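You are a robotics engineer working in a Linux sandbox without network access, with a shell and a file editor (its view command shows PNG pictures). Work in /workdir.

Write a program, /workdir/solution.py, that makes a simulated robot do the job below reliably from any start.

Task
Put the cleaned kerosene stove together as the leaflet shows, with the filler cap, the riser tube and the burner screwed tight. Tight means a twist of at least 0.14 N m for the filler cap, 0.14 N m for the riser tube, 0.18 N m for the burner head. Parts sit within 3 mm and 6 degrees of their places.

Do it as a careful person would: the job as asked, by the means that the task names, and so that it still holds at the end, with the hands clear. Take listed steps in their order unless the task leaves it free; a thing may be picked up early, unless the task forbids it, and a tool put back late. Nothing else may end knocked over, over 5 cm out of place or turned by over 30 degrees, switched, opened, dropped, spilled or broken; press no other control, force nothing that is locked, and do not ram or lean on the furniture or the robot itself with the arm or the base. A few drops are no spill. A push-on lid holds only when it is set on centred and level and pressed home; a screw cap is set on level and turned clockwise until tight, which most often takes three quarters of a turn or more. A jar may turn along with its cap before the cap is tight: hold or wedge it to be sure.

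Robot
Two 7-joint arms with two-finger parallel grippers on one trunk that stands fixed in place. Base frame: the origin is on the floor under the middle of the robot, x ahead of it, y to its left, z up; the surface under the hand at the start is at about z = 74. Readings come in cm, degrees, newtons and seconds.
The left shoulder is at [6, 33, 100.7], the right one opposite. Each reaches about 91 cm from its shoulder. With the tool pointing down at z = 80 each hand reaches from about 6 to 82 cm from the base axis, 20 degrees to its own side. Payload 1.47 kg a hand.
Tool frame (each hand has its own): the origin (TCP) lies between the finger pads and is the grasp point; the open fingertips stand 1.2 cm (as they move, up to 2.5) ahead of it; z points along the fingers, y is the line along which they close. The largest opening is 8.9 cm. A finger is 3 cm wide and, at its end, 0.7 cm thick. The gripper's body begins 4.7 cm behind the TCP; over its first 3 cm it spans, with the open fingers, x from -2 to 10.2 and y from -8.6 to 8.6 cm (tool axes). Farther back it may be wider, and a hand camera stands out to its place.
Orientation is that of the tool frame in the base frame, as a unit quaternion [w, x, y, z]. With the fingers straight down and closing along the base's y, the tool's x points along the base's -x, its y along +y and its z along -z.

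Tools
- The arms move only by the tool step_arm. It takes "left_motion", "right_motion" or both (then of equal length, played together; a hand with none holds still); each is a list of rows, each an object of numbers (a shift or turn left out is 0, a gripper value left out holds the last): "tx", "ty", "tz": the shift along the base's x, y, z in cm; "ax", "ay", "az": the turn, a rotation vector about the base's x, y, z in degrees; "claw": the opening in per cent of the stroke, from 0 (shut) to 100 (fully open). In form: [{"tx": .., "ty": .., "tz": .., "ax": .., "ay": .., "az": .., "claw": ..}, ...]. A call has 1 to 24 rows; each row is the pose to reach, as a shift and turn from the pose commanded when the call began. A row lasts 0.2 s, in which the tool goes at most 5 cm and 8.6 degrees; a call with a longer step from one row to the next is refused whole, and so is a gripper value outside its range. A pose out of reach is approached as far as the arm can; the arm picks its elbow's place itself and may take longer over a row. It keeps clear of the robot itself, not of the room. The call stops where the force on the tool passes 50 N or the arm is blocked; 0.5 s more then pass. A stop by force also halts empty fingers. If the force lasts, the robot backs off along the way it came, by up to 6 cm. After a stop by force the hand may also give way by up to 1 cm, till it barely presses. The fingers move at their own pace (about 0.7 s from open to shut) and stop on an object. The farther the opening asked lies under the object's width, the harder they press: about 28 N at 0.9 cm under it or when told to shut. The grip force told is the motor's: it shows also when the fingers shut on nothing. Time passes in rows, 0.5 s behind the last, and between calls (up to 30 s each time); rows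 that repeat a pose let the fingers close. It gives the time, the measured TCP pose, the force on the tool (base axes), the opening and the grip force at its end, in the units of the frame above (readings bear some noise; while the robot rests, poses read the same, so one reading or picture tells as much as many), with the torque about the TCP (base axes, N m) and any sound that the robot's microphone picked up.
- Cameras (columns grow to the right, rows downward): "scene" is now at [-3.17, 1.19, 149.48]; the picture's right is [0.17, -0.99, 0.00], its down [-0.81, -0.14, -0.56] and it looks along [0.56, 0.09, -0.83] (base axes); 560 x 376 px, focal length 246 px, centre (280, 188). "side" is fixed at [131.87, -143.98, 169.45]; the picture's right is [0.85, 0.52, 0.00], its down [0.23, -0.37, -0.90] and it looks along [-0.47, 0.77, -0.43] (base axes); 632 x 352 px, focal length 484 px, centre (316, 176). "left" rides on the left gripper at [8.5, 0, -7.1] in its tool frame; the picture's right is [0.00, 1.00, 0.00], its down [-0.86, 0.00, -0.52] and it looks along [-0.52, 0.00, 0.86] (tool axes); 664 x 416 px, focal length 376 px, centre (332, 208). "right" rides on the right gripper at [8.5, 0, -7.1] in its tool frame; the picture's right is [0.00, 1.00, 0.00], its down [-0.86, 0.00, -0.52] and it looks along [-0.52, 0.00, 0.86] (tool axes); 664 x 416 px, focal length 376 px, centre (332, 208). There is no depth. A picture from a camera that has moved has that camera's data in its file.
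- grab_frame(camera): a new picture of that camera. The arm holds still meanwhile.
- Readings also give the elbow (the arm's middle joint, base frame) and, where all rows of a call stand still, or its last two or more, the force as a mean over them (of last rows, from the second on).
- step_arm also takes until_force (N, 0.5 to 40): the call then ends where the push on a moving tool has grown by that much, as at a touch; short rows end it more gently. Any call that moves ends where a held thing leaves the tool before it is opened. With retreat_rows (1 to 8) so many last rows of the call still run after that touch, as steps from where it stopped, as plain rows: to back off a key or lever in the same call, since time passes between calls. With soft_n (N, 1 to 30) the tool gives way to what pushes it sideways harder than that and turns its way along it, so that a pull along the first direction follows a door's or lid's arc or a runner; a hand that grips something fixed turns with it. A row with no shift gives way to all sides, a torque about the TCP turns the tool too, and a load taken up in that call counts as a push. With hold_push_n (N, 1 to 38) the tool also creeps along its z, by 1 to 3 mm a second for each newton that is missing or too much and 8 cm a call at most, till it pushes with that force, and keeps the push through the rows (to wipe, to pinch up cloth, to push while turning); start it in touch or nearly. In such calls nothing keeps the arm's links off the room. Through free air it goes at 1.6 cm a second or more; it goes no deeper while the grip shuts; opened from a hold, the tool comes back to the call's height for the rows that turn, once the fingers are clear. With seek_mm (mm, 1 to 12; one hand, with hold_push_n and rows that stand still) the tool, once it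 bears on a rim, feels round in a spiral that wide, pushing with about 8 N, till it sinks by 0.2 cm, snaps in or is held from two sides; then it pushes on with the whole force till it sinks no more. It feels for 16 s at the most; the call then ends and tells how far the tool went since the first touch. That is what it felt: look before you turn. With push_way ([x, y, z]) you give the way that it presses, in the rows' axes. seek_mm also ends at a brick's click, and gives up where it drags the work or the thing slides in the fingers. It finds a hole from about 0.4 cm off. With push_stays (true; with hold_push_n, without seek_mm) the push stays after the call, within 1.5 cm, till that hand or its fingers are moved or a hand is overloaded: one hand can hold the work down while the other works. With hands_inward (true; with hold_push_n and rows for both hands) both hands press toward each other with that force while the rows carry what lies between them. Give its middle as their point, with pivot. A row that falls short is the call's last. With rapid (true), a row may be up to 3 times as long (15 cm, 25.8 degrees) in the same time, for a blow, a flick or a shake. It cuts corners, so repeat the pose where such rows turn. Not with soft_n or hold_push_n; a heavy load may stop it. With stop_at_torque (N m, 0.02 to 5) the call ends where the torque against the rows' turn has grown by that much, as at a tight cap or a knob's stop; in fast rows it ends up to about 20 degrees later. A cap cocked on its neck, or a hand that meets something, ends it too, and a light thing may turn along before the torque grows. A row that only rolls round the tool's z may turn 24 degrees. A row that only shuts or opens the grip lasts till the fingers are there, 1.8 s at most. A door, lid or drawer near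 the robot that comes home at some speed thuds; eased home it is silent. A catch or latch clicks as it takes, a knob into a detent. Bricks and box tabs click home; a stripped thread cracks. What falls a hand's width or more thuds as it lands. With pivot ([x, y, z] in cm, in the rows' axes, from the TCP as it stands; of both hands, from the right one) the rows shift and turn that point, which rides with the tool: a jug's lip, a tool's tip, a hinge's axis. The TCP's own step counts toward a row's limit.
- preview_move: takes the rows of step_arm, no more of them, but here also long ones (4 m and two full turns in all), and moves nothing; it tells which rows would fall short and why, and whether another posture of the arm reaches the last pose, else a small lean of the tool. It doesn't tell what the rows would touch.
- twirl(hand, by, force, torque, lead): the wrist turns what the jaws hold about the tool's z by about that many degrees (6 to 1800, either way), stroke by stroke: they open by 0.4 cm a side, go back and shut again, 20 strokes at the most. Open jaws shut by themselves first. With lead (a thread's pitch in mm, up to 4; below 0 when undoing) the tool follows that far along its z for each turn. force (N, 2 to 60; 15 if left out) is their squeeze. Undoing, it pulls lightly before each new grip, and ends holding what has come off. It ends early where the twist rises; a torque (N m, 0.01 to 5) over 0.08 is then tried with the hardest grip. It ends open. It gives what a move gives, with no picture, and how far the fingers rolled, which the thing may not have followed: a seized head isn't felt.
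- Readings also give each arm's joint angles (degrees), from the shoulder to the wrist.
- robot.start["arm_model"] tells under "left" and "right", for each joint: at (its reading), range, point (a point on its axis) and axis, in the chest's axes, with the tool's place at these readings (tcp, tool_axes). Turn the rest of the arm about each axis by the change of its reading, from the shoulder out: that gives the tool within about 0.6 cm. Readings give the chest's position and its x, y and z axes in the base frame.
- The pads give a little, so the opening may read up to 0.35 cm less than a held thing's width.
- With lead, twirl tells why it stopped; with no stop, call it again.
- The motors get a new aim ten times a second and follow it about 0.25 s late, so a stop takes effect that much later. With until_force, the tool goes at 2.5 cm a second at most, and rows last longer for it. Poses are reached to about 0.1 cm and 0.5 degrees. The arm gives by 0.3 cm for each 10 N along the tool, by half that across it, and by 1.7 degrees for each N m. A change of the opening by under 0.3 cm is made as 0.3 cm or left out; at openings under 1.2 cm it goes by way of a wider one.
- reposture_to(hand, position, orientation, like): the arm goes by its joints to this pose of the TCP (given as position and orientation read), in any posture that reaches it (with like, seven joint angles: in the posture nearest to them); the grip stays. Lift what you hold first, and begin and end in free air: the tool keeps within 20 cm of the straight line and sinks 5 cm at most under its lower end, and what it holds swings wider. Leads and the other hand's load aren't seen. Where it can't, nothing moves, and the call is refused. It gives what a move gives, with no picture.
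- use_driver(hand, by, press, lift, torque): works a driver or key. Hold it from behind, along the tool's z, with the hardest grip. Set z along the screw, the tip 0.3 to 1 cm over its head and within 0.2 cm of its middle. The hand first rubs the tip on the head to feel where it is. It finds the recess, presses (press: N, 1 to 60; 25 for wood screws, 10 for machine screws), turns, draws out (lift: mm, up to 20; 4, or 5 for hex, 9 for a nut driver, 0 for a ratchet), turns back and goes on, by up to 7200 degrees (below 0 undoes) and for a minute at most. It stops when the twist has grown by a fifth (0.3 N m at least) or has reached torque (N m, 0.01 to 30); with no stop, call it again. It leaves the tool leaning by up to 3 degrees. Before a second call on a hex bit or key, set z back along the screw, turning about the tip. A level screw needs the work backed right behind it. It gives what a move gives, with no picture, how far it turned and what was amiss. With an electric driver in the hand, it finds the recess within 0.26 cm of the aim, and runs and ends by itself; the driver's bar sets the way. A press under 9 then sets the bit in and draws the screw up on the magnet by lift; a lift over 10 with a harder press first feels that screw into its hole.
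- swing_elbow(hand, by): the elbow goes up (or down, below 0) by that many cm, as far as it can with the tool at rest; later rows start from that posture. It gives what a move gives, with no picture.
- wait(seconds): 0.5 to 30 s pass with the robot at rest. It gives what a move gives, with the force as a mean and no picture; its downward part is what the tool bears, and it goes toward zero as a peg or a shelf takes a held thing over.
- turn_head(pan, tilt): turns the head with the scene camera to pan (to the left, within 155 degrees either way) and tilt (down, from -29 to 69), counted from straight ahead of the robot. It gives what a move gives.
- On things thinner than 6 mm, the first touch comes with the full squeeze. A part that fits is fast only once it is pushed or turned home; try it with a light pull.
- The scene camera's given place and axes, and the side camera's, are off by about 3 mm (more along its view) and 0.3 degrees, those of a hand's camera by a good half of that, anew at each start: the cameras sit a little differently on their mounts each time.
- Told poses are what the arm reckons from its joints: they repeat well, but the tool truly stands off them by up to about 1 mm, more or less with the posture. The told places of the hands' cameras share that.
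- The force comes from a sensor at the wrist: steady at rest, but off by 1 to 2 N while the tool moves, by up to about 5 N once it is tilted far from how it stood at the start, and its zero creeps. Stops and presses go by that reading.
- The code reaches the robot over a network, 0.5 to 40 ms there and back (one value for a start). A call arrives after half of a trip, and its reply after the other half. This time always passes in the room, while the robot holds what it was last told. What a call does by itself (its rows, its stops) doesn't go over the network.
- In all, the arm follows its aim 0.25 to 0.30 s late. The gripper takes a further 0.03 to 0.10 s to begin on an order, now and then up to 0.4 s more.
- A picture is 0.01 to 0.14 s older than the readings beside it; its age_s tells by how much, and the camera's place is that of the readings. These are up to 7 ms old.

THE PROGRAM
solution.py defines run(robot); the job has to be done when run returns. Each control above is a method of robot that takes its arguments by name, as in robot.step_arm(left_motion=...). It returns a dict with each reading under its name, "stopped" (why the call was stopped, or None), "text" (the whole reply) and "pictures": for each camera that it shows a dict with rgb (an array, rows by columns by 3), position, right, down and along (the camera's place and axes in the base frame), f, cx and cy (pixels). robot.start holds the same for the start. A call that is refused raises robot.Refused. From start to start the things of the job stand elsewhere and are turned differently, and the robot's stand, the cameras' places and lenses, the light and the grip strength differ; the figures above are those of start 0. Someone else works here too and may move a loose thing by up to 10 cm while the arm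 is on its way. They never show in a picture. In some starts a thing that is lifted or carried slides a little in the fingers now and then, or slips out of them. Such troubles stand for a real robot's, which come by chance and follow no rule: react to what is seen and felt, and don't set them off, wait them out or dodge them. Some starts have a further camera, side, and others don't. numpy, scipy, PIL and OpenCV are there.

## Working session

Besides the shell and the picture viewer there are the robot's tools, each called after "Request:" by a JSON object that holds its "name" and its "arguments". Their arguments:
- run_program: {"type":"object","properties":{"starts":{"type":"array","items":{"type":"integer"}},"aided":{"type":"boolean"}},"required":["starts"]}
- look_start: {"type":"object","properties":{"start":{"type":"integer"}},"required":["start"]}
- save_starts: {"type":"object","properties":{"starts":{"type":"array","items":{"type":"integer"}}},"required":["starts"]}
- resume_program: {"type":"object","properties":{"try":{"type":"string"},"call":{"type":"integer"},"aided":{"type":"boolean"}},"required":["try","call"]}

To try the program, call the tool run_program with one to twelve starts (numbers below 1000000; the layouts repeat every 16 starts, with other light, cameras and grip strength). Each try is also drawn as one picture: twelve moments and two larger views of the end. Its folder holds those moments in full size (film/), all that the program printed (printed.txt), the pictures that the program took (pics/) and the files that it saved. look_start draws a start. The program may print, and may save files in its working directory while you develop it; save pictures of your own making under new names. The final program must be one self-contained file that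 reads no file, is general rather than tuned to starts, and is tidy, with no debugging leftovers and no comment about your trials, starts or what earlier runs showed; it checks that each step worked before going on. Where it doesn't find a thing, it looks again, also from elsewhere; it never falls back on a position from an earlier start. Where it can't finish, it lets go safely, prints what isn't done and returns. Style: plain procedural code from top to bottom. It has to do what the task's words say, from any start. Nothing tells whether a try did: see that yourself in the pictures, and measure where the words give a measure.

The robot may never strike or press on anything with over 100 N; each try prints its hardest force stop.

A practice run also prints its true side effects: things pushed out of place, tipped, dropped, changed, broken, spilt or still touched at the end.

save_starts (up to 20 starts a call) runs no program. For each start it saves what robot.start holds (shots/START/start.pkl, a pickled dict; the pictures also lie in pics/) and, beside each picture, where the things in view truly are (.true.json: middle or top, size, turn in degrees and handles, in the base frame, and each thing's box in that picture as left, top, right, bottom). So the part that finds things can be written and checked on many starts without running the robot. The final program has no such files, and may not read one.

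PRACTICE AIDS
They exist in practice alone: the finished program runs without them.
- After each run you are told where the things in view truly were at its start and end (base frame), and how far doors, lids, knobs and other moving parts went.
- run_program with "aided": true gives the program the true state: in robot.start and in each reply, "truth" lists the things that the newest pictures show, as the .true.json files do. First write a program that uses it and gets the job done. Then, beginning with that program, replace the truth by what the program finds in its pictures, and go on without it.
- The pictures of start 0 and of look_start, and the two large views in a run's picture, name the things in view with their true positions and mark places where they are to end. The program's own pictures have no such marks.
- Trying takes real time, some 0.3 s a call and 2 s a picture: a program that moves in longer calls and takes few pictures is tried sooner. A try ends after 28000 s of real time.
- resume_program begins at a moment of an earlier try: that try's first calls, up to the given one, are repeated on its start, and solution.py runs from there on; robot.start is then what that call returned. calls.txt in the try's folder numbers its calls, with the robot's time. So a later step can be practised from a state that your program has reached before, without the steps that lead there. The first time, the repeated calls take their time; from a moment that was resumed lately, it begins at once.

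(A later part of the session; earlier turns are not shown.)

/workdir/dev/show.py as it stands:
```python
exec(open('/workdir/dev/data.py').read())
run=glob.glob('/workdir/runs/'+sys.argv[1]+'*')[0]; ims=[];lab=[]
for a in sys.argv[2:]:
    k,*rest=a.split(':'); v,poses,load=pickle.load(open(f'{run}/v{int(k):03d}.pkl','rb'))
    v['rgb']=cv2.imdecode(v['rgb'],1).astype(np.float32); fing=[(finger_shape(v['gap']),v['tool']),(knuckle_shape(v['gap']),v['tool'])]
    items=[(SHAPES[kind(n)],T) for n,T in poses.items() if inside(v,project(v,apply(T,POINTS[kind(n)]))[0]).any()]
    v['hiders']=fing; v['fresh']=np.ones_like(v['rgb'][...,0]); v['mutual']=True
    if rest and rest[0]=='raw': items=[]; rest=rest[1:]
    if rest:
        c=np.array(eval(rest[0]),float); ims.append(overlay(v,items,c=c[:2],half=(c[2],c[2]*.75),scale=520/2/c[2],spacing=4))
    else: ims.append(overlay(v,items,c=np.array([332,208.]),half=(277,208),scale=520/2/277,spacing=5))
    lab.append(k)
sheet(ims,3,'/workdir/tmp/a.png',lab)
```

Request:
{"name": "run_program", "arguments": {"starts": [187,189,190,191,192,193,194,195,196,197]}}

```text
start 187: the program ran to its end; ended at 1085 s after 571 calls; force stops 0; side effects: none; picture: runs/038_start187/film.png
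truly, at the start (base frame, cm): stove tank middle [34.9, 11.3, 79.4], turned -89.0 degrees; spirit cup middle [26.6, -22.5, 75.4], turned -13.0 degrees; flame ring middle [37.0, -12.5, 75.7], turned -90.0 degrees; flame cap middle [35.2, -22.6, 75.9], turned -49.0 degrees; pump plunger middle [57.6, 41.0, 75.1], turned -80.0 degrees; stove leg middle [33.8, 30.2, 84.3], turned -86.0 degrees; stove leg middle [39.3, 30.6, 84.3], turned -86.0 degrees; stove leg middle [44.8, 30.9, 84.3], turned -86.0 degrees; pan ring middle [49.0, -20.0, 76.1], turned -90.0 degrees; filler cap middle [36.0, -31.1, 75.6], turned 150.0 degrees; riser tube middle [29.3, -29.2, 76.1], turned 29.0 degrees; burner head middle [45.0, -4.3, 76.1], turned -132.0 degrees; burner parts board middle [41.5, -20.0, 74.8], turned -90.0 degrees; leg rack middle [42.2, 32.8, 75.9], turned -86.0 degrees
truly, at the end (base frame, cm): stove tank middle [34.4, 10.7, 79.4], turned -89.0 degrees; spirit cup middle [34.4, 10.7, 86.4], turned 14.0 degrees; flame ring middle [34.4, 10.8, 90.5], turned -87.0 degrees; flame cap middle [34.3, 10.7, 91.4], turned -29.0 degrees; pump plunger middle [25.3, 10.6, 83.7], turned 150.0 degrees; stove leg middle [30.6, 17.1, 85.1], turned 121.0 degrees; stove leg middle [41.8, 10.8, 85.1], turned 1.0 degrees; stove leg middle [30.7, 4.2, 85.1], turned -119.0 degrees; pan ring middle [34.4, 10.7, 93.8], turned -80.0 degrees; filler cap middle [37.4, 5.5, 82.2], turned 179.0 degrees; riser tube middle [34.3, 10.7, 84.8], turned -112.0 degrees; burner head middle [34.3, 10.7, 88.6], turned -174.0 degrees
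Trouble: the stove has been moved.
Trouble: the fingers missed the flame ring.
The stove is put together.

start 189: the program ran to its end; ended at 1167 s after 603 calls; force stops 0; side effects: none; picture: runs/038_start189/film.png
truly, at the start (base frame, cm): stove tank middle [45.1, 1.4, 79.4], turned -90.0 degrees; spirit cup middle [27.3, -24.1, 75.4], turned -91.0 degrees; flame ring middle [36.0, -16.8, 75.7], turned -91.0 degrees; flame cap middle [34.8, -25.2, 75.9], turned -91.0 degrees; pump plunger middle [36.9, 33.5, 78.4], turned 85.0 degrees; stove leg middle [30.9, 25.9, 84.3], turned -106.0 degrees; stove leg middle [36.2, 24.4, 84.3], turned -106.0 degrees; stove leg middle [41.4, 22.8, 84.3], turned -106.0 degrees; pan ring middle [47.8, -24.5, 76.1], turned -91.0 degrees; filler cap middle [33.4, -31.3, 75.6], turned -156.0 degrees; riser tube middle [27.2, -32.6, 77.1], turned -91.0 degrees; burner head middle [30.4, -3.6, 76.5], turned -106.0 degrees; burner parts board middle [40.3, -24.4, 74.8], turned -91.0 degrees; stove leaflet middle [73.0, -29.0, 87.3], turned -102.0 degrees; leg rack middle [39.6, 25.5, 75.9], turned -106.0 degrees; yellow school t-shirt middle [72.9, 17.0, 77.5], its own corners (two of the hem, then the upper outer ends) [[64.8, 17.5, 74.2], [72.4, 19.3, 74.1], [74.5, 7.2, 74.1], [66.8, 24.3, 74.3]], the middle of its top edge [82.1, 11.7, 74.2], 17% lying open
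truly, at the end (base frame, cm): stove tank middle [45.4, 1.3, 79.4], turned -90.0 degrees; spirit cup middle [45.4, 1.3, 86.4], turned -66.0 degrees; flame ring middle [45.4, 1.4, 90.5], turned -57.0 degrees; flame cap middle [45.3, 1.3, 91.4], turned -67.0 degrees; pump plunger middle [36.3, 1.4, 83.7], turned 55.0 degrees; stove leg middle [41.6, 7.8, 85.1], turned 120.0 degrees; stove leg middle [52.7, 1.2, 85.1], turned 0.0 degrees; stove leg middle [41.5, -5.2, 85.1], turned -120.0 degrees; pan ring middle [45.4, 1.3, 93.8], turned -100.0 degrees; filler cap middle [48.3, -3.9, 82.2], turned -127.0 degrees; riser tube middle [45.3, 1.3, 84.8], turned -103.0 degrees; burner head middle [45.3, 1.3, 88.6], turned 137.0 degrees
Trouble: the filler cap slipped out of the fingers.
Trouble: the first leg slipped out of the fingers.
The stove is put together.

start 190: the program ran to its end; ended at 985 s after 522 calls; force stops 0; side effects: none; picture: runs/038_start190/film.png
truly, at the start (base frame, cm): stove tank middle [35.6, 13.9, 79.4], turned 3.0 degrees; spirit cup middle [25.2, -15.2, 75.4], turned 155.0 degrees; flame ring middle [44.0, -1.5, 75.5], turned 2.0 degrees; flame cap middle [36.0, -16.0, 75.9], turned -90.0 degrees; pump plunger middle [40.0, 39.1, 78.4], turned -175.0 degrees; stove leg middle [37.9, 33.4, 84.3], turned -87.0 degrees; stove leg middle [43.4, 33.8, 84.3], turned -87.0 degrees; stove leg middle [48.9, 34.1, 84.3], turned -87.0 degrees; pan ring middle [49.0, -15.0, 76.1], turned -90.0 degrees; filler cap middle [34.3, -22.2, 75.6], turned 71.0 degrees; riser tube middle [30.4, -28.4, 75.6], turned -50.0 degrees; burner head middle [33.4, -2.8, 77.2], turned -127.0 degrees; burner parts board middle [41.5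, -15.0, 74.8], turned -90.0 degrees; stove leaflet middle [73.5, -16.9, 87.3], turned -103.0 degrees; leg rack middle [46.3, 36.0, 75.9], turned -87.0 degrees
truly, at the end (base frame, cm): stove tank middle [35.6, 13.5, 79.4], turned 2.0 degrees; spirit cup middle [35.5, 13.4, 86.4], turned -173.0 degrees; flame ring middle [35.7, 13.4, 90.5], turned 60.0 degrees; flame cap middle [35.6, 13.4, 91.4], turned -27.0 degrees; pump plunger middle [35.9, 4.5, 83.7], turned 141.0 degrees; stove leg middle [29.3, 9.4, 85.1], turned -148.0 degrees; stove leg middle [35.4, 20.9, 85.1], turned 92.0 degrees; stove leg middle [42.1, 9.9, 85.1], turned -28.0 degrees; pan ring middle [35.6, 13.4, 93.8], turned -68.0 degrees; filler cap middle [40.7, 16.6, 82.2], turned 115.0 degrees; riser tube middle [35.6, 13.5, 84.8], turned -169.0 degrees; burner head middle [35.6, 13.5, 88.6], turned -104.0 degrees
The stove is put together.

start 191: the program ran to its end; ended at 1010 s after 526 calls; force stops 0; side effects: none; picture: runs/038_start191/film.png
truly, at the start (base frame, cm): stove tank middle [50.4, 4.8, 79.4], turned 78.0 degrees; spirit cup middle [38.5, -25.0, 75.4], turned -90.0 degrees; flame ring middle [62.2, -11.5, 75.5], turned 12.0 degrees; flame cap middle [46.0, -26.0, 75.9], turned -90.0 degrees; pump plunger middle [61.0, 39.2, 77.6], turned -157.0 degrees; stove leg middle [45.3, 24.5, 84.3], turned -90.0 degrees; stove leg middle [50.8, 24.5, 84.3], turned -90.0 degrees; stove leg middle [56.3, 24.6, 84.3], turned -90.0 degrees; pan ring middle [59.0, -25.0, 76.1], turned -90.0 degrees; filler cap middle [44.4, -30.9, 75.6], turned -89.0 degrees; riser tube middle [41.1, -39.4, 75.3], turned -40.0 degrees; burner head middle [33.8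, -10.2, 76.1], turned 128.0 degrees; leg rack middle [53.8, 26.6, 75.9], turned -90.0 degrees; burner parts board middle [51.5, -25.0, 74.8], turned -90.0 degrees
truly, at the end (base frame, cm): stove tank middle [50.2, 4.7, 79.4], turned 78.0 degrees; spirit cup middle [50.3, 4.7, 86.4], turned -68.0 degrees; flame ring middle [50.3, 4.7, 90.5], turned 123.0 degrees; flame cap middle [50.2, 4.7, 91.4], turned -53.0 degrees; pump plunger middle [59.1, 2.8, 83.7], turned -111.0 degrees; stove leg middle [52.6, -2.4, 85.1], turned -72.0 degrees; stove leg middle [43.0, 6.1, 85.1], turned 168.0 degrees; stove leg middle [55.2, 10.2, 85.1], turned 48.0 degrees; pan ring middle [50.4, 4.7, 93.8], turned -50.0 degrees; filler cap middle [48.4, 10.4, 82.2], turned -63.0 degrees; riser tube middle [50.3, 4.7, 84.8], turned 55.0 degrees; burner head middle [50.3, 4.7, 88.6], turned 126.0 degrees
The stove is put together.

start 192: the program ran to its end; ended at 973 s after 520 calls; force stops 0; side effects: none; picture: runs/038_start192/film.png
truly, at the start (base frame, cm): stove tank middle [49.3, 11.9, 79.4], turned 89.0 degrees; spirit cup middle [32.8, -14.8, 75.4], turned -91.0 degrees; flame ring middle [41.4, -7.4, 75.7], turned -91.0 degrees; flame cap middle [40.3, -15.9, 75.9], turned -91.0 degrees; pump plunger middle [60.0, 46.7, 77.6], turned -107.0 degrees; stove leg middle [35.8, 32.6, 84.3], turned -85.0 degrees; stove leg middle [41.3, 33.0, 84.3], turned -85.0 degrees; stove leg middle [46.8, 33.5, 84.3], turned -85.0 degrees; pan ring middle [53.3, -15.1, 76.1], turned -91.0 degrees; filler cap middle [38.5, -20.6, 75.6], turned -174.0 degrees; riser tube middle [32.1, -26.6, 76.1], turned 3.0 degrees; burner head middle [32.9, -6.3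, 77.2], turned -91.0 degrees; burner parts board middle [45.8, -15.0, 74.8], turned -91.0 degrees; stove leaflet middle [77.7, -20.3, 87.3], turned -100.0 degrees; leg rack middle [44.1, 35.3, 75.9], turned -85.0 degrees
truly, at the end (base frame, cm): stove tank middle [49.2, 11.9, 79.4], turned 89.0 degrees; spirit cup middle [49.3, 11.9, 86.4], turned -24.0 degrees; flame ring middle [49.3, 11.9, 90.5], turned -51.0 degrees; flame cap middle [49.2, 11.9, 91.4], turned -65.0 degrees; pump plunger middle [58.2, 11.8, 83.7], turned -50.0 degrees; stove leg middle [52.8, 5.4, 85.1], turned -61.0 degrees; stove leg middle [41.8, 12.2, 85.1], turned 179.0 degrees; stove leg middle [53.1, 18.3, 85.1], turned 59.0 degrees; pan ring middle [49.2, 12.0, 93.8], turned -51.0 degrees; filler cap middle [46.3, 17.2, 82.2], turned -116.0 degrees; burner head middle [49.2, 11.9, 88.6], turned -69.0 degrees
The stove is put together.

start 193: the program ran to its end; ended at 1059 s after 560 calls; force stops 0; side effects: none; picture: runs/038_start193/film.png
truly, at the start (base frame, cm): stove tank middle [43.2, 1.7, 79.4], turned 2.0 degrees; spirit cup middle [34.4, -26.3, 75.4], turned -64.0 degrees; flame ring middle [42.0, -17.5, 75.7], turned -90.0 degrees; flame cap middle [41.0, -26.0, 75.9], turned -90.0 degrees; pump plunger middle [32.7, 32.9, 77.6], turned -111.0 degrees; stove leg middle [44.6, 23.9, 84.3], turned -76.0 degrees; stove leg middle [50.0, 25.2, 84.3], turned -76.0 degrees; stove leg middle [55.3, 26.5, 84.3], turned -76.0 degrees; pan ring middle [54.0, -25.0, 76.1], turned -90.0 degrees; filler cap middle [41.0, -34.0, 75.6], turned -90.0 degrees; riser tube middle [34.2, -42.7, 75.2], turned 67.0 degrees; burner head middle [33.4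, -14.2, 77.2], turned 45.0 degrees; burner parts board middle [46.5, -25.0, 74.8], turned -90.0 degrees; leg rack middle [52.4, 27.9, 75.9], turned -76.0 degrees
truly, at the end (base frame, cm): stove tank middle [43.1, 1.8, 79.4], turned 2.0 degrees; spirit cup middle [43.1, 1.8, 86.4], turned -39.0 degrees; flame ring middle [43.1, 1.8, 90.5], turned -84.0 degrees; flame cap middle [43.1, 1.7, 91.4], turned -63.0 degrees; pump plunger middle [43.4, -7.2, 83.7], turned 118.0 degrees; stove leg middle [36.7, -2.2, 85.1], turned -148.0 degrees; stove leg middle [42.7, 9.2, 85.1], turned 92.0 degrees; stove leg middle [49.7, -1.8, 85.1], turned -28.0 degrees; pan ring middle [43.2, 1.8, 93.8], turned -60.0 degrees; filler cap middle [48.2, 4.9, 82.2], turned -41.0 degrees; riser tube middle [43.1, 1.8, 84.8], turned -13.0 degrees; burner head middle [43.1, 1.8, 88.6], turned 23.0 degrees
Trouble: the spirit cup is no longer where it was seen.
The stove is put together.

start 194: the program ran to its end; ended at 1150 s after 636 calls; force stops 0; side effects: none; picture: runs/038_start194/film.png
truly, at the start (base frame, cm): stove tank middle [47.4, 9.6, 79.4], turned -101.0 degrees; spirit cup middle [33.5, -20.0, 75.4], turned -90.0 degrees; flame ring middle [46.3, -6.6, 75.5], turned -74.0 degrees; flame cap middle [40.3, -22.9, 75.9], turned 136.0 degrees; pump plunger middle [42.2, 36.2, 78.4], turned 59.0 degrees; stove leg middle [37.5, 29.7, 84.3], turned -84.0 degrees; stove leg middle [43.0, 30.3, 84.3], turned -84.0 degrees; stove leg middle [48.4, 30.8, 84.3], turned -84.0 degrees; pan ring middle [54.0, -20.0, 76.1], turned -90.0 degrees; filler cap middle [41.0, -29.0, 75.6], turned -90.0 degrees; riser tube middle [33.5, -28.5, 77.1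], turned -90.0 degrees; burner head middle [37.7, -11.4, 77.2], turned 28.0 degrees; leg rack middle [45.7, 32.6, 75.9], turned -84.0 degrees; burner parts board middle [46.5, -20.0, 74.8], turned -90.0 degrees; yellow school t-shirt middle [77.9, 22.0, 77.5], its own corners (two of the hem, then the upper outer ends) [[69.8, 22.5, 74.2], [77.4, 24.3, 74.1], [79.5, 12.2, 74.1], [71.8, 29.3, 74.3]], the middle of its top edge [87.1, 16.7, 74.2], 17% lying open
truly, at the end (base frame, cm): stove tank middle [47.5, 9.5, 79.4], turned -101.0 degrees; spirit cup middle [47.5, 9.4, 86.4], turned -57.0 degrees; flame ring middle [47.6, 9.5, 90.5], turned 3.0 degrees; flame cap middle [47.5, 9.5, 91.4], turned 150.0 degrees; pump plunger middle [38.6, 11.2, 83.7], turned -66.0 degrees; stove leg middle [44.9, 16.6, 85.1], turned 109.0 degrees; stove leg middle [54.9, 8.1, 85.1], turned -11.0 degrees; stove leg middle [42.6, 3.9, 85.1], turned -131.0 degrees; pan ring middle [47.6, 9.4, 93.8], turned -61.0 degrees; filler cap middle [49.4, 3.8, 82.2], turned -47.0 degrees; riser tube middle [47.5, 9.5, 84.8], turned -41.0 degrees; burner head middle [47.5, 9.5, 88.6], turned 35.0 degrees
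Trouble: the first leg did not go in.
Trouble: the first leg did not go in.
The stove is put together.

start 195: the program ran to its end; ended at 1190 s after 602 calls; force stops 0; side effects: none; picture: runs/038_start195/film.png
truly, at the start (base frame, cm): stove tank middle [51.4, 10.1, 79.4], turned -176.0 degrees; spirit cup middle [37.4, -24.3, 75.4], turned -162.0 degrees; flame ring middle [48.0, -6.4, 75.5], turned -100.0 degrees; flame cap middle [43.9, -21.1, 75.9], turned -88.0 degrees; pump plunger middle [40.8, 36.2, 78.4], turned 58.0 degrees; stove leg middle [43.9, 29.8, 84.3], turned -85.0 degrees; stove leg middle [49.4, 30.3, 84.3], turned -85.0 degrees; stove leg middle [54.9, 30.8, 84.3], turned -85.0 degrees; pan ring middle [56.8, -19.7, 76.1], turned -88.0 degrees; filler cap middle [44.1, -29.1, 75.6], turned -88.0 degrees; riser tube middle [39.1, -37.0, 75.4], turned 95.0 degrees; burner head middle [39.9, -8.6, 77.2], turned 164.0 degrees; burner parts board middle [49.3, -19.9, 74.8], turned -88.0 degrees; leg rack middle [52.2, 32.6, 75.9], turned -85.0 degrees
truly, at the end (base frame, cm): stove tank middle [51.3, 9.9, 79.4], turned -176.0 degrees; spirit cup middle [51.3, 10.0, 86.4], turned -144.0 degrees; flame ring middle [51.3, 9.9, 90.5], turned -52.0 degrees; flame cap middle [51.3, 9.9, 91.4], turned -36.0 degrees; pump plunger middle [50.7, 19.0, 83.7], turned -141.0 degrees; stove leg middle [57.6, 14.1, 85.1], turned 34.0 degrees; stove leg middle [51.8, 2.4, 85.1], turned -86.0 degrees; stove leg middle [44.5, 13.2, 85.1], turned 154.0 degrees; pan ring middle [51.3, 9.9, 93.8], turned -70.0 degrees; filler cap middle [46.3, 6.6, 82.2], turned -33.0 degrees; riser tube middle [51.3, 10.0, 84.8], turned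 63.0 degrees; burner head middle [51.3, 10.0, 88.6], turned 173.0 degrees
Trouble: the filler cap slipped out of the fingers.
Trouble: the pan ring did not go in.
The stove is put together.

start 196: the program ran to its end; ended at 473 s after 196 calls; force stops 0; side effects: none; picture: runs/038_start196/film.png
truly, at the start (base frame, cm): stove tank middle [44.4, 15.1, 79.4], turned -94.0 degrees; spirit cup middle [27.5, -13.6, 75.4], turned -91.0 degrees; flame ring middle [36.1, -6.3, 75.7], turned -91.0 degrees; flame cap middle [33.4, -13.8, 75.9], turned -84.0 degrees; pump plunger middle [41.3, 46.7, 77.6], turned 177.0 degrees; stove leg middle [34.4, 34.9, 84.3], turned -90.0 degrees; stove leg middle [39.9, 34.8, 84.3], turned -90.0 degrees; stove leg middle [45.3, 34.8, 84.3], turned -90.0 degrees; pan ring middle [48.0, -14.0, 76.1], turned -91.0 degrees; filler cap middle [34.8, -22.7, 75.6], turned -91.0 degrees; riser tube middle [27.6, -20.6, 76.1], turned -174.0 degrees; burner head middle [29.0, -2.4, 77.2], turned -15.0 degrees; leg rack middle [42.9, 36.8, 75.9], turned -90.0 degrees; burner parts board middle [40.5, -13.8, 74.8], turned -91.0 degrees; yellow school t-shirt middle [72.9, 27.0, 77.5], its own corners (two of the hem, then the upper outer ends) [[64.8, 27.5, 74.2], [72.4, 29.3, 74.1], [74.5, 17.2, 74.1], [66.8, 34.3, 74.3]], the middle of its top edge [82.1, 21.7, 74.2], 17% lying open; stove leaflet middle [72.4, -11.2, 87.3], turned -96.0 degrees
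truly, at the end (base frame, cm): stove tank middle [44.3, 15.1, 79.4], turned -95.0 degrees; spirit cup middle [27.5, -13.6, 75.4], turned -91.0 degrees; flame ring middle [36.1, -6.3, 75.7], turned -91.0 degrees; flame cap middle [33.4, -13.8, 75.9], turned -84.0 degrees; pump plunger middle [29.3, 30.2, 75.1], turned 16.0 degrees; stove leg middle [34.4, 34.9, 84.3], turned -90.0 degrees; stove leg middle [39.9, 34.8, 84.3], turned -90.0 degrees; stove leg middle [45.3, 34.8, 84.3], turned -90.0 degrees; pan ring middle [48.0, -14.0, 76.1], turned -91.0 degrees; filler cap middle [46.8, 9.6, 82.2], turned -52.0 degrees; riser tube middle [27.5, -20.7, 76.2], turned -162.0 degrees; burner head middle [29.0, -2.4, 77.2], turned -15.0 degrees; leg rack middle [42.9, 36.8, 75.9], turned -90.0 degrees
Trouble: the pump plunger slipped out of the fingers.
Trouble: there is no way to take the pump plunger.
Trouble: there is no way to take the pump plunger.
Trouble: there is no way to take the pump plunger.
Trouble: there is no way to take the pump plunger.
Trouble: there is no way to take the pump plunger.
Trouble: there is no way to take the pump plunger.
Not done: pump plunger, riser tube, spirit cup, burner head, flame ring, flame cap, first leg, second leg, third leg, pan ring.

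start 197: the program ran to its end; ended at 1254 s after 640 calls; force stops 0; side effects: none; picture: runs/038_start197/film.png
truly, at the start (base frame, cm): stove tank middle [51.7, 13.3, 79.4], turned -64.0 degrees; spirit cup middle [41.7, -13.7, 75.4], turned -136.0 degrees; flame ring middle [52.0, -7.5, 75.7], turned -90.0 degrees; flame cap middle [51.0, -16.0, 75.9], turned -90.0 degrees; pump plunger middle [70.2, 38.4, 77.6], turned 160.0 degrees; stove leg middle [47.1, 35.4, 84.3], turned -90.0 degrees; stove leg middle [52.6, 35.4, 84.3], turned -90.0 degrees; stove leg middle [58.1, 35.4, 84.3], turned -90.0 degrees; pan ring middle [64.0, -15.0, 76.1], turned -90.0 degrees; filler cap middle [51.0, -24.0, 75.6], turned -90.0 degrees; riser tube middle [40.9, -22.5, 76.1], turned -127.0 degrees; burner head middle [40.7, -4.7, 77.2], turned -32.0 degrees; burner parts board middle [56.5, -15.0, 74.8], turned -90.0 degrees; leg rack middle [55.6, 37.4, 75.9], turned -90.0 degrees
truly, at the end (base frame, cm): stove tank middle [51.7, 13.3, 79.4], turned -64.0 degrees; spirit cup middle [51.7, 13.2, 86.4], turned -140.0 degrees; flame ring middle [51.7, 13.3, 90.5], turned -36.0 degrees; flame cap middle [51.6, 13.2, 91.4], turned 60.0 degrees; pump plunger middle [43.6, 9.3, 83.7], turned 112.0 degrees; stove leg middle [45.5, 17.5, 85.1], turned 146.0 degrees; stove leg middle [58.3, 16.5, 85.1], turned 26.0 degrees; stove leg middle [51.2, 5.8, 85.1], turned -94.0 degrees; pan ring middle [51.6, 13.4, 93.8], turned -63.0 degrees; filler cap middle [56.7, 9.9, 82.2], turned -53.0 degrees; riser tube middle [51.7, 13.2, 84.8], turned 118.0 degrees; burner head middle [51.7, 13.2, 88.6], turned 0.0 degrees
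Trouble: the flame ring slipped out of the fingers.
Trouble: the flame cap slipped out of the fingers.
The stove is put together.
```

```bash
cd /workdir; sed -n '/done filler cap/,$p' runs/038_start196/log.txt | cut -c1-170 | head -70; python3 dev/show.py 038_start196 $(grep " look " runs/038_start196/log.txt | grep -v last | tail -2 | cut -d' ' -f1) 
```

```text
== checkpoint done filler cap call 119 t 235.6 08:06:36
120 repo l  p[47.4  29.43 97.93] f[0.1 0.1 0.4] m[-0.01  0.03 -0.01] g8.89/0 
121 repo l  p[44.71 47.98 97.13] f[-0.4  0.1  0.4] m[-0.01 -0.05 -0.01] g8.89/0 
122 step l  p[44.69 47.96 94.22] f[-0.1  0.4  0.3] m[-0.06  0.   -0.02] g8.89/0 
123 look left
124 repo l  p[39.85 49.85 89.17] f[ 0.  -0.2  0. ] m[0.03 0.   0.  ] g8.89/0 
125 look left
  seen pump plunger 0.68 [41.4  46.65 77.7 ] tilt 0.3 
plan left 0.7 2.38 4.4 tilt 40 lean 40 False
126 repo l  p[38.26 49.63 85.46] f[-0.8  0.4 -0.4] m[ 0.   -0.09  0.03] g8.89/0 
127 step l  p[38.3  49.55 85.48] f[-0.4  0.4 -0.4] m[ 0.   -0.04  0.  ] g5.39/0 
128 look left
  last look 0.68 [ 0.1  -0.04  0.  ] 0.3
129 step l  p[39.04 48.85 84.32] f[-0.5  0.1 -0.2] m[ 0.04 -0.04  0.03] g4.41/0 
130 step l {'until_force': 4} p[40.68 47.3  81.68] f[-0.4  0.5 -0.5] m[-0.02 -0.05  0.  ] g4.41/0 
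131 step l  p[40.67 47.29 81.67] f[-0.5  0.4 -0.5] m[-0.01 -0.08  0.02] g2.34/23 
took pump plunger True 2.34 2.38 [-0.01 -0.   -0.04]
132 step l  p[40.59 47.35 87.64] f[-0.4  0.5 -1. ] m[-0.02 -0.06 -0.01] g2.34/23 
133 step l  p[ 40.57  47.42 102.64] f[-0.5  0.4 -0.6] m[ 0.01 -0.04  0.01] g2.34/23 
134 repo l  p[ 27.87  34.62 102.03] f[-0.6  0.5  0.7] m[-0.08 -0.07 -0.02] g1.40/0 stopped (left hand): the held thing left the tool; the commanded pose is now the measur
     TEXT ['heard: thud', 'stopped (left hand): the held thing left the tool; the commanded pose is now the measured one']
TROUBLE the pump plunger slipped out of the fingers
135 repo l  p[27.76 26.81 93.56] f[-0.3  0.1  0.4] m[-0.07 -0.05 -0.04] g1.40/0 
136 step l  p[27.74 26.82 93.52] f[-0.3  0.4  0.2] m[-0.1  -0.05 -0.05] g8.89/0 
137 step l  p[27.77 26.81 87.56] f[0.  0.1 0.3] m[-0.06 -0.02 -0.03] g8.89/0 
138 look left
139 step l  p[27.81 26.82 97.6 ] f[-0.2  0.3  0.1] m[-0.09 -0.02 -0.04] g8.89/0 
140 repo l  p[ 30.24  33.25 100.06] f[-0.1  0.1 -0.2] m[-0.01 -0.01 -0.02] g8.89/0 
141 look left
142 repo l  p[ 48.06  38.52 108.4 ] f[-0.4  0.4  0.1] m[-0.03 -0.05  0.04] g8.89/0 
143 look left
144 repo l  p[ 45.49  25.98 107.39] f[0.3 0.  0.3] m[ 0.    0.04 -0.02] g8.89/0 
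145 step l  p[ 45.48  25.98 107.44] f[0.1 0.1 0.2] m[-0.01  0.02 -0.02] g6.47/0 
146 look left
147 repo l  p[ 46.92  13.23 108.27] f[-0.3  0.3  0.5] m[-0.09 -0.05 -0.04] g6.47/0 
148 step l  p[ 46.89  13.34 108.27] f[-0.1  0.5  0.4] m[-0.12 -0.02 -0.04] g3.95/0 
149 look left
150 repo l  p[ 49.59  23.84 107.38] f[-0.1  0.   0.2] m[-0.02 -0.02  0.01] g3.95/0 
151 step l  p[ 49.58  23.83 107.38] f[0.2 0.1 0.4] m[-0.01  0.02  0.01] g8.89/0 
152 look left
153 repo l  p[ 23.84  51.95 112.05] f[ 0.  -0.2  0. ] m[0.03 0.   0.  ] g8.89/0 
154 repo r  p[ 44.01 -29.53 108.65] f[-0.2  0.1  0.8] m[-0.05 -0.05 -0.03] g3.74/0 
155 step r  p[ 43.99 -29.54 108.64] f[-0.4  0.2  0.8] m[-0.06 -0.07 -0.04] g8.89/0 
156 look right
157 repo r  p[ 43.49 -17.89 107.53] f[1.  0.  0.3] m[ 0.02  0.14 -0.03] g8.89/0 
158 step r  p[ 43.49 -17.9  107.53] f[ 1.1 -0.1  0.5] m[ 0.02  0.16 -0.02] g6.47/0 
159 look right
160 repo r  p[ 45.01  -5.21 108.44] f[ 0.6  0.3 -0.4] m[-0.05  0.06 -0.05] g6.47/0 
161 step r  p[ 45.01  -5.21 108.45] f[ 0.6  0.3 -0.3] m[-0.04  0.06 -0.05] g3.99/0 
162 look right
163 repo r  p[ 47.74  -8.08 107.59] f[-0.3  0.6  0.1] m[-0.08 -0.07 -0.01] g3.99/0 
164 step r  p[ 47.73  -8.06 107.58] f[-0.3  0.6  0.1] m[-0.08 -0.07 -0.01] g8.89/0 
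165 look right
   guess True [29.33 30.2  75.22] [-0.27  0.96  0.01] 0.48 0.56
   guess False [28.16 33.17 77.44] [0.01 0.5  0.87] 0.11 0.01
   guess False [29.33 30.2  75.21] [-0.27  0.96  0.01] 0.47 0.56
   guess False [29.28 30.21 75.04] [-0.25  0.96  0.08] 0.41 0.52
   guess False [29.33 30.19 75.23] [-0.27  0.96  0.  ] 0.47 0.55
   guess False [27.43 33.69 72.74] [ 0.41 -0.29  0.87] 0.21 0.41
   guess False [28.82 32.65 75.82] [-0.32  0.21 -0.93] 0.21 0.35
   guess False [29.02 30.45 74.41] [-0.18  0.94  0.3 ] 0.27 0.37
   guess False [29.83 31.94 77.93] [-0.39  0.26 -0.88] 0.22 0.37
166 repo r  p[ 24.05 -51.99 112.04] f[0.1 0.5 0.2] m[-0.08 -0.02 -0.02] g8.89/0 
167 repo l  p[29.19 26.46 97.78] f[-0.2  0.1  0.4] m[ 0.   -0.01  0.  ] g8.89/0 
168 step l  p[29.17 26.42 91.75] f[0.1 0.1 0.2] m[-0.02  0.02 -0.01] g8.89/0 
169 look left
170 repo l  p[25.54 30.1  91.67] f[ 0.6 -0.3  0.2] m[ 0.01  0.09 -0.02] g8.89/0 
171 look left
   guess True [29.34 30.19 75.21] [-0.28  0.96  0.01] 0.46 0.6
   guess False [29.34 30.19 75.22] [-0.28  0.96  0.02] 0.45 0.59
```

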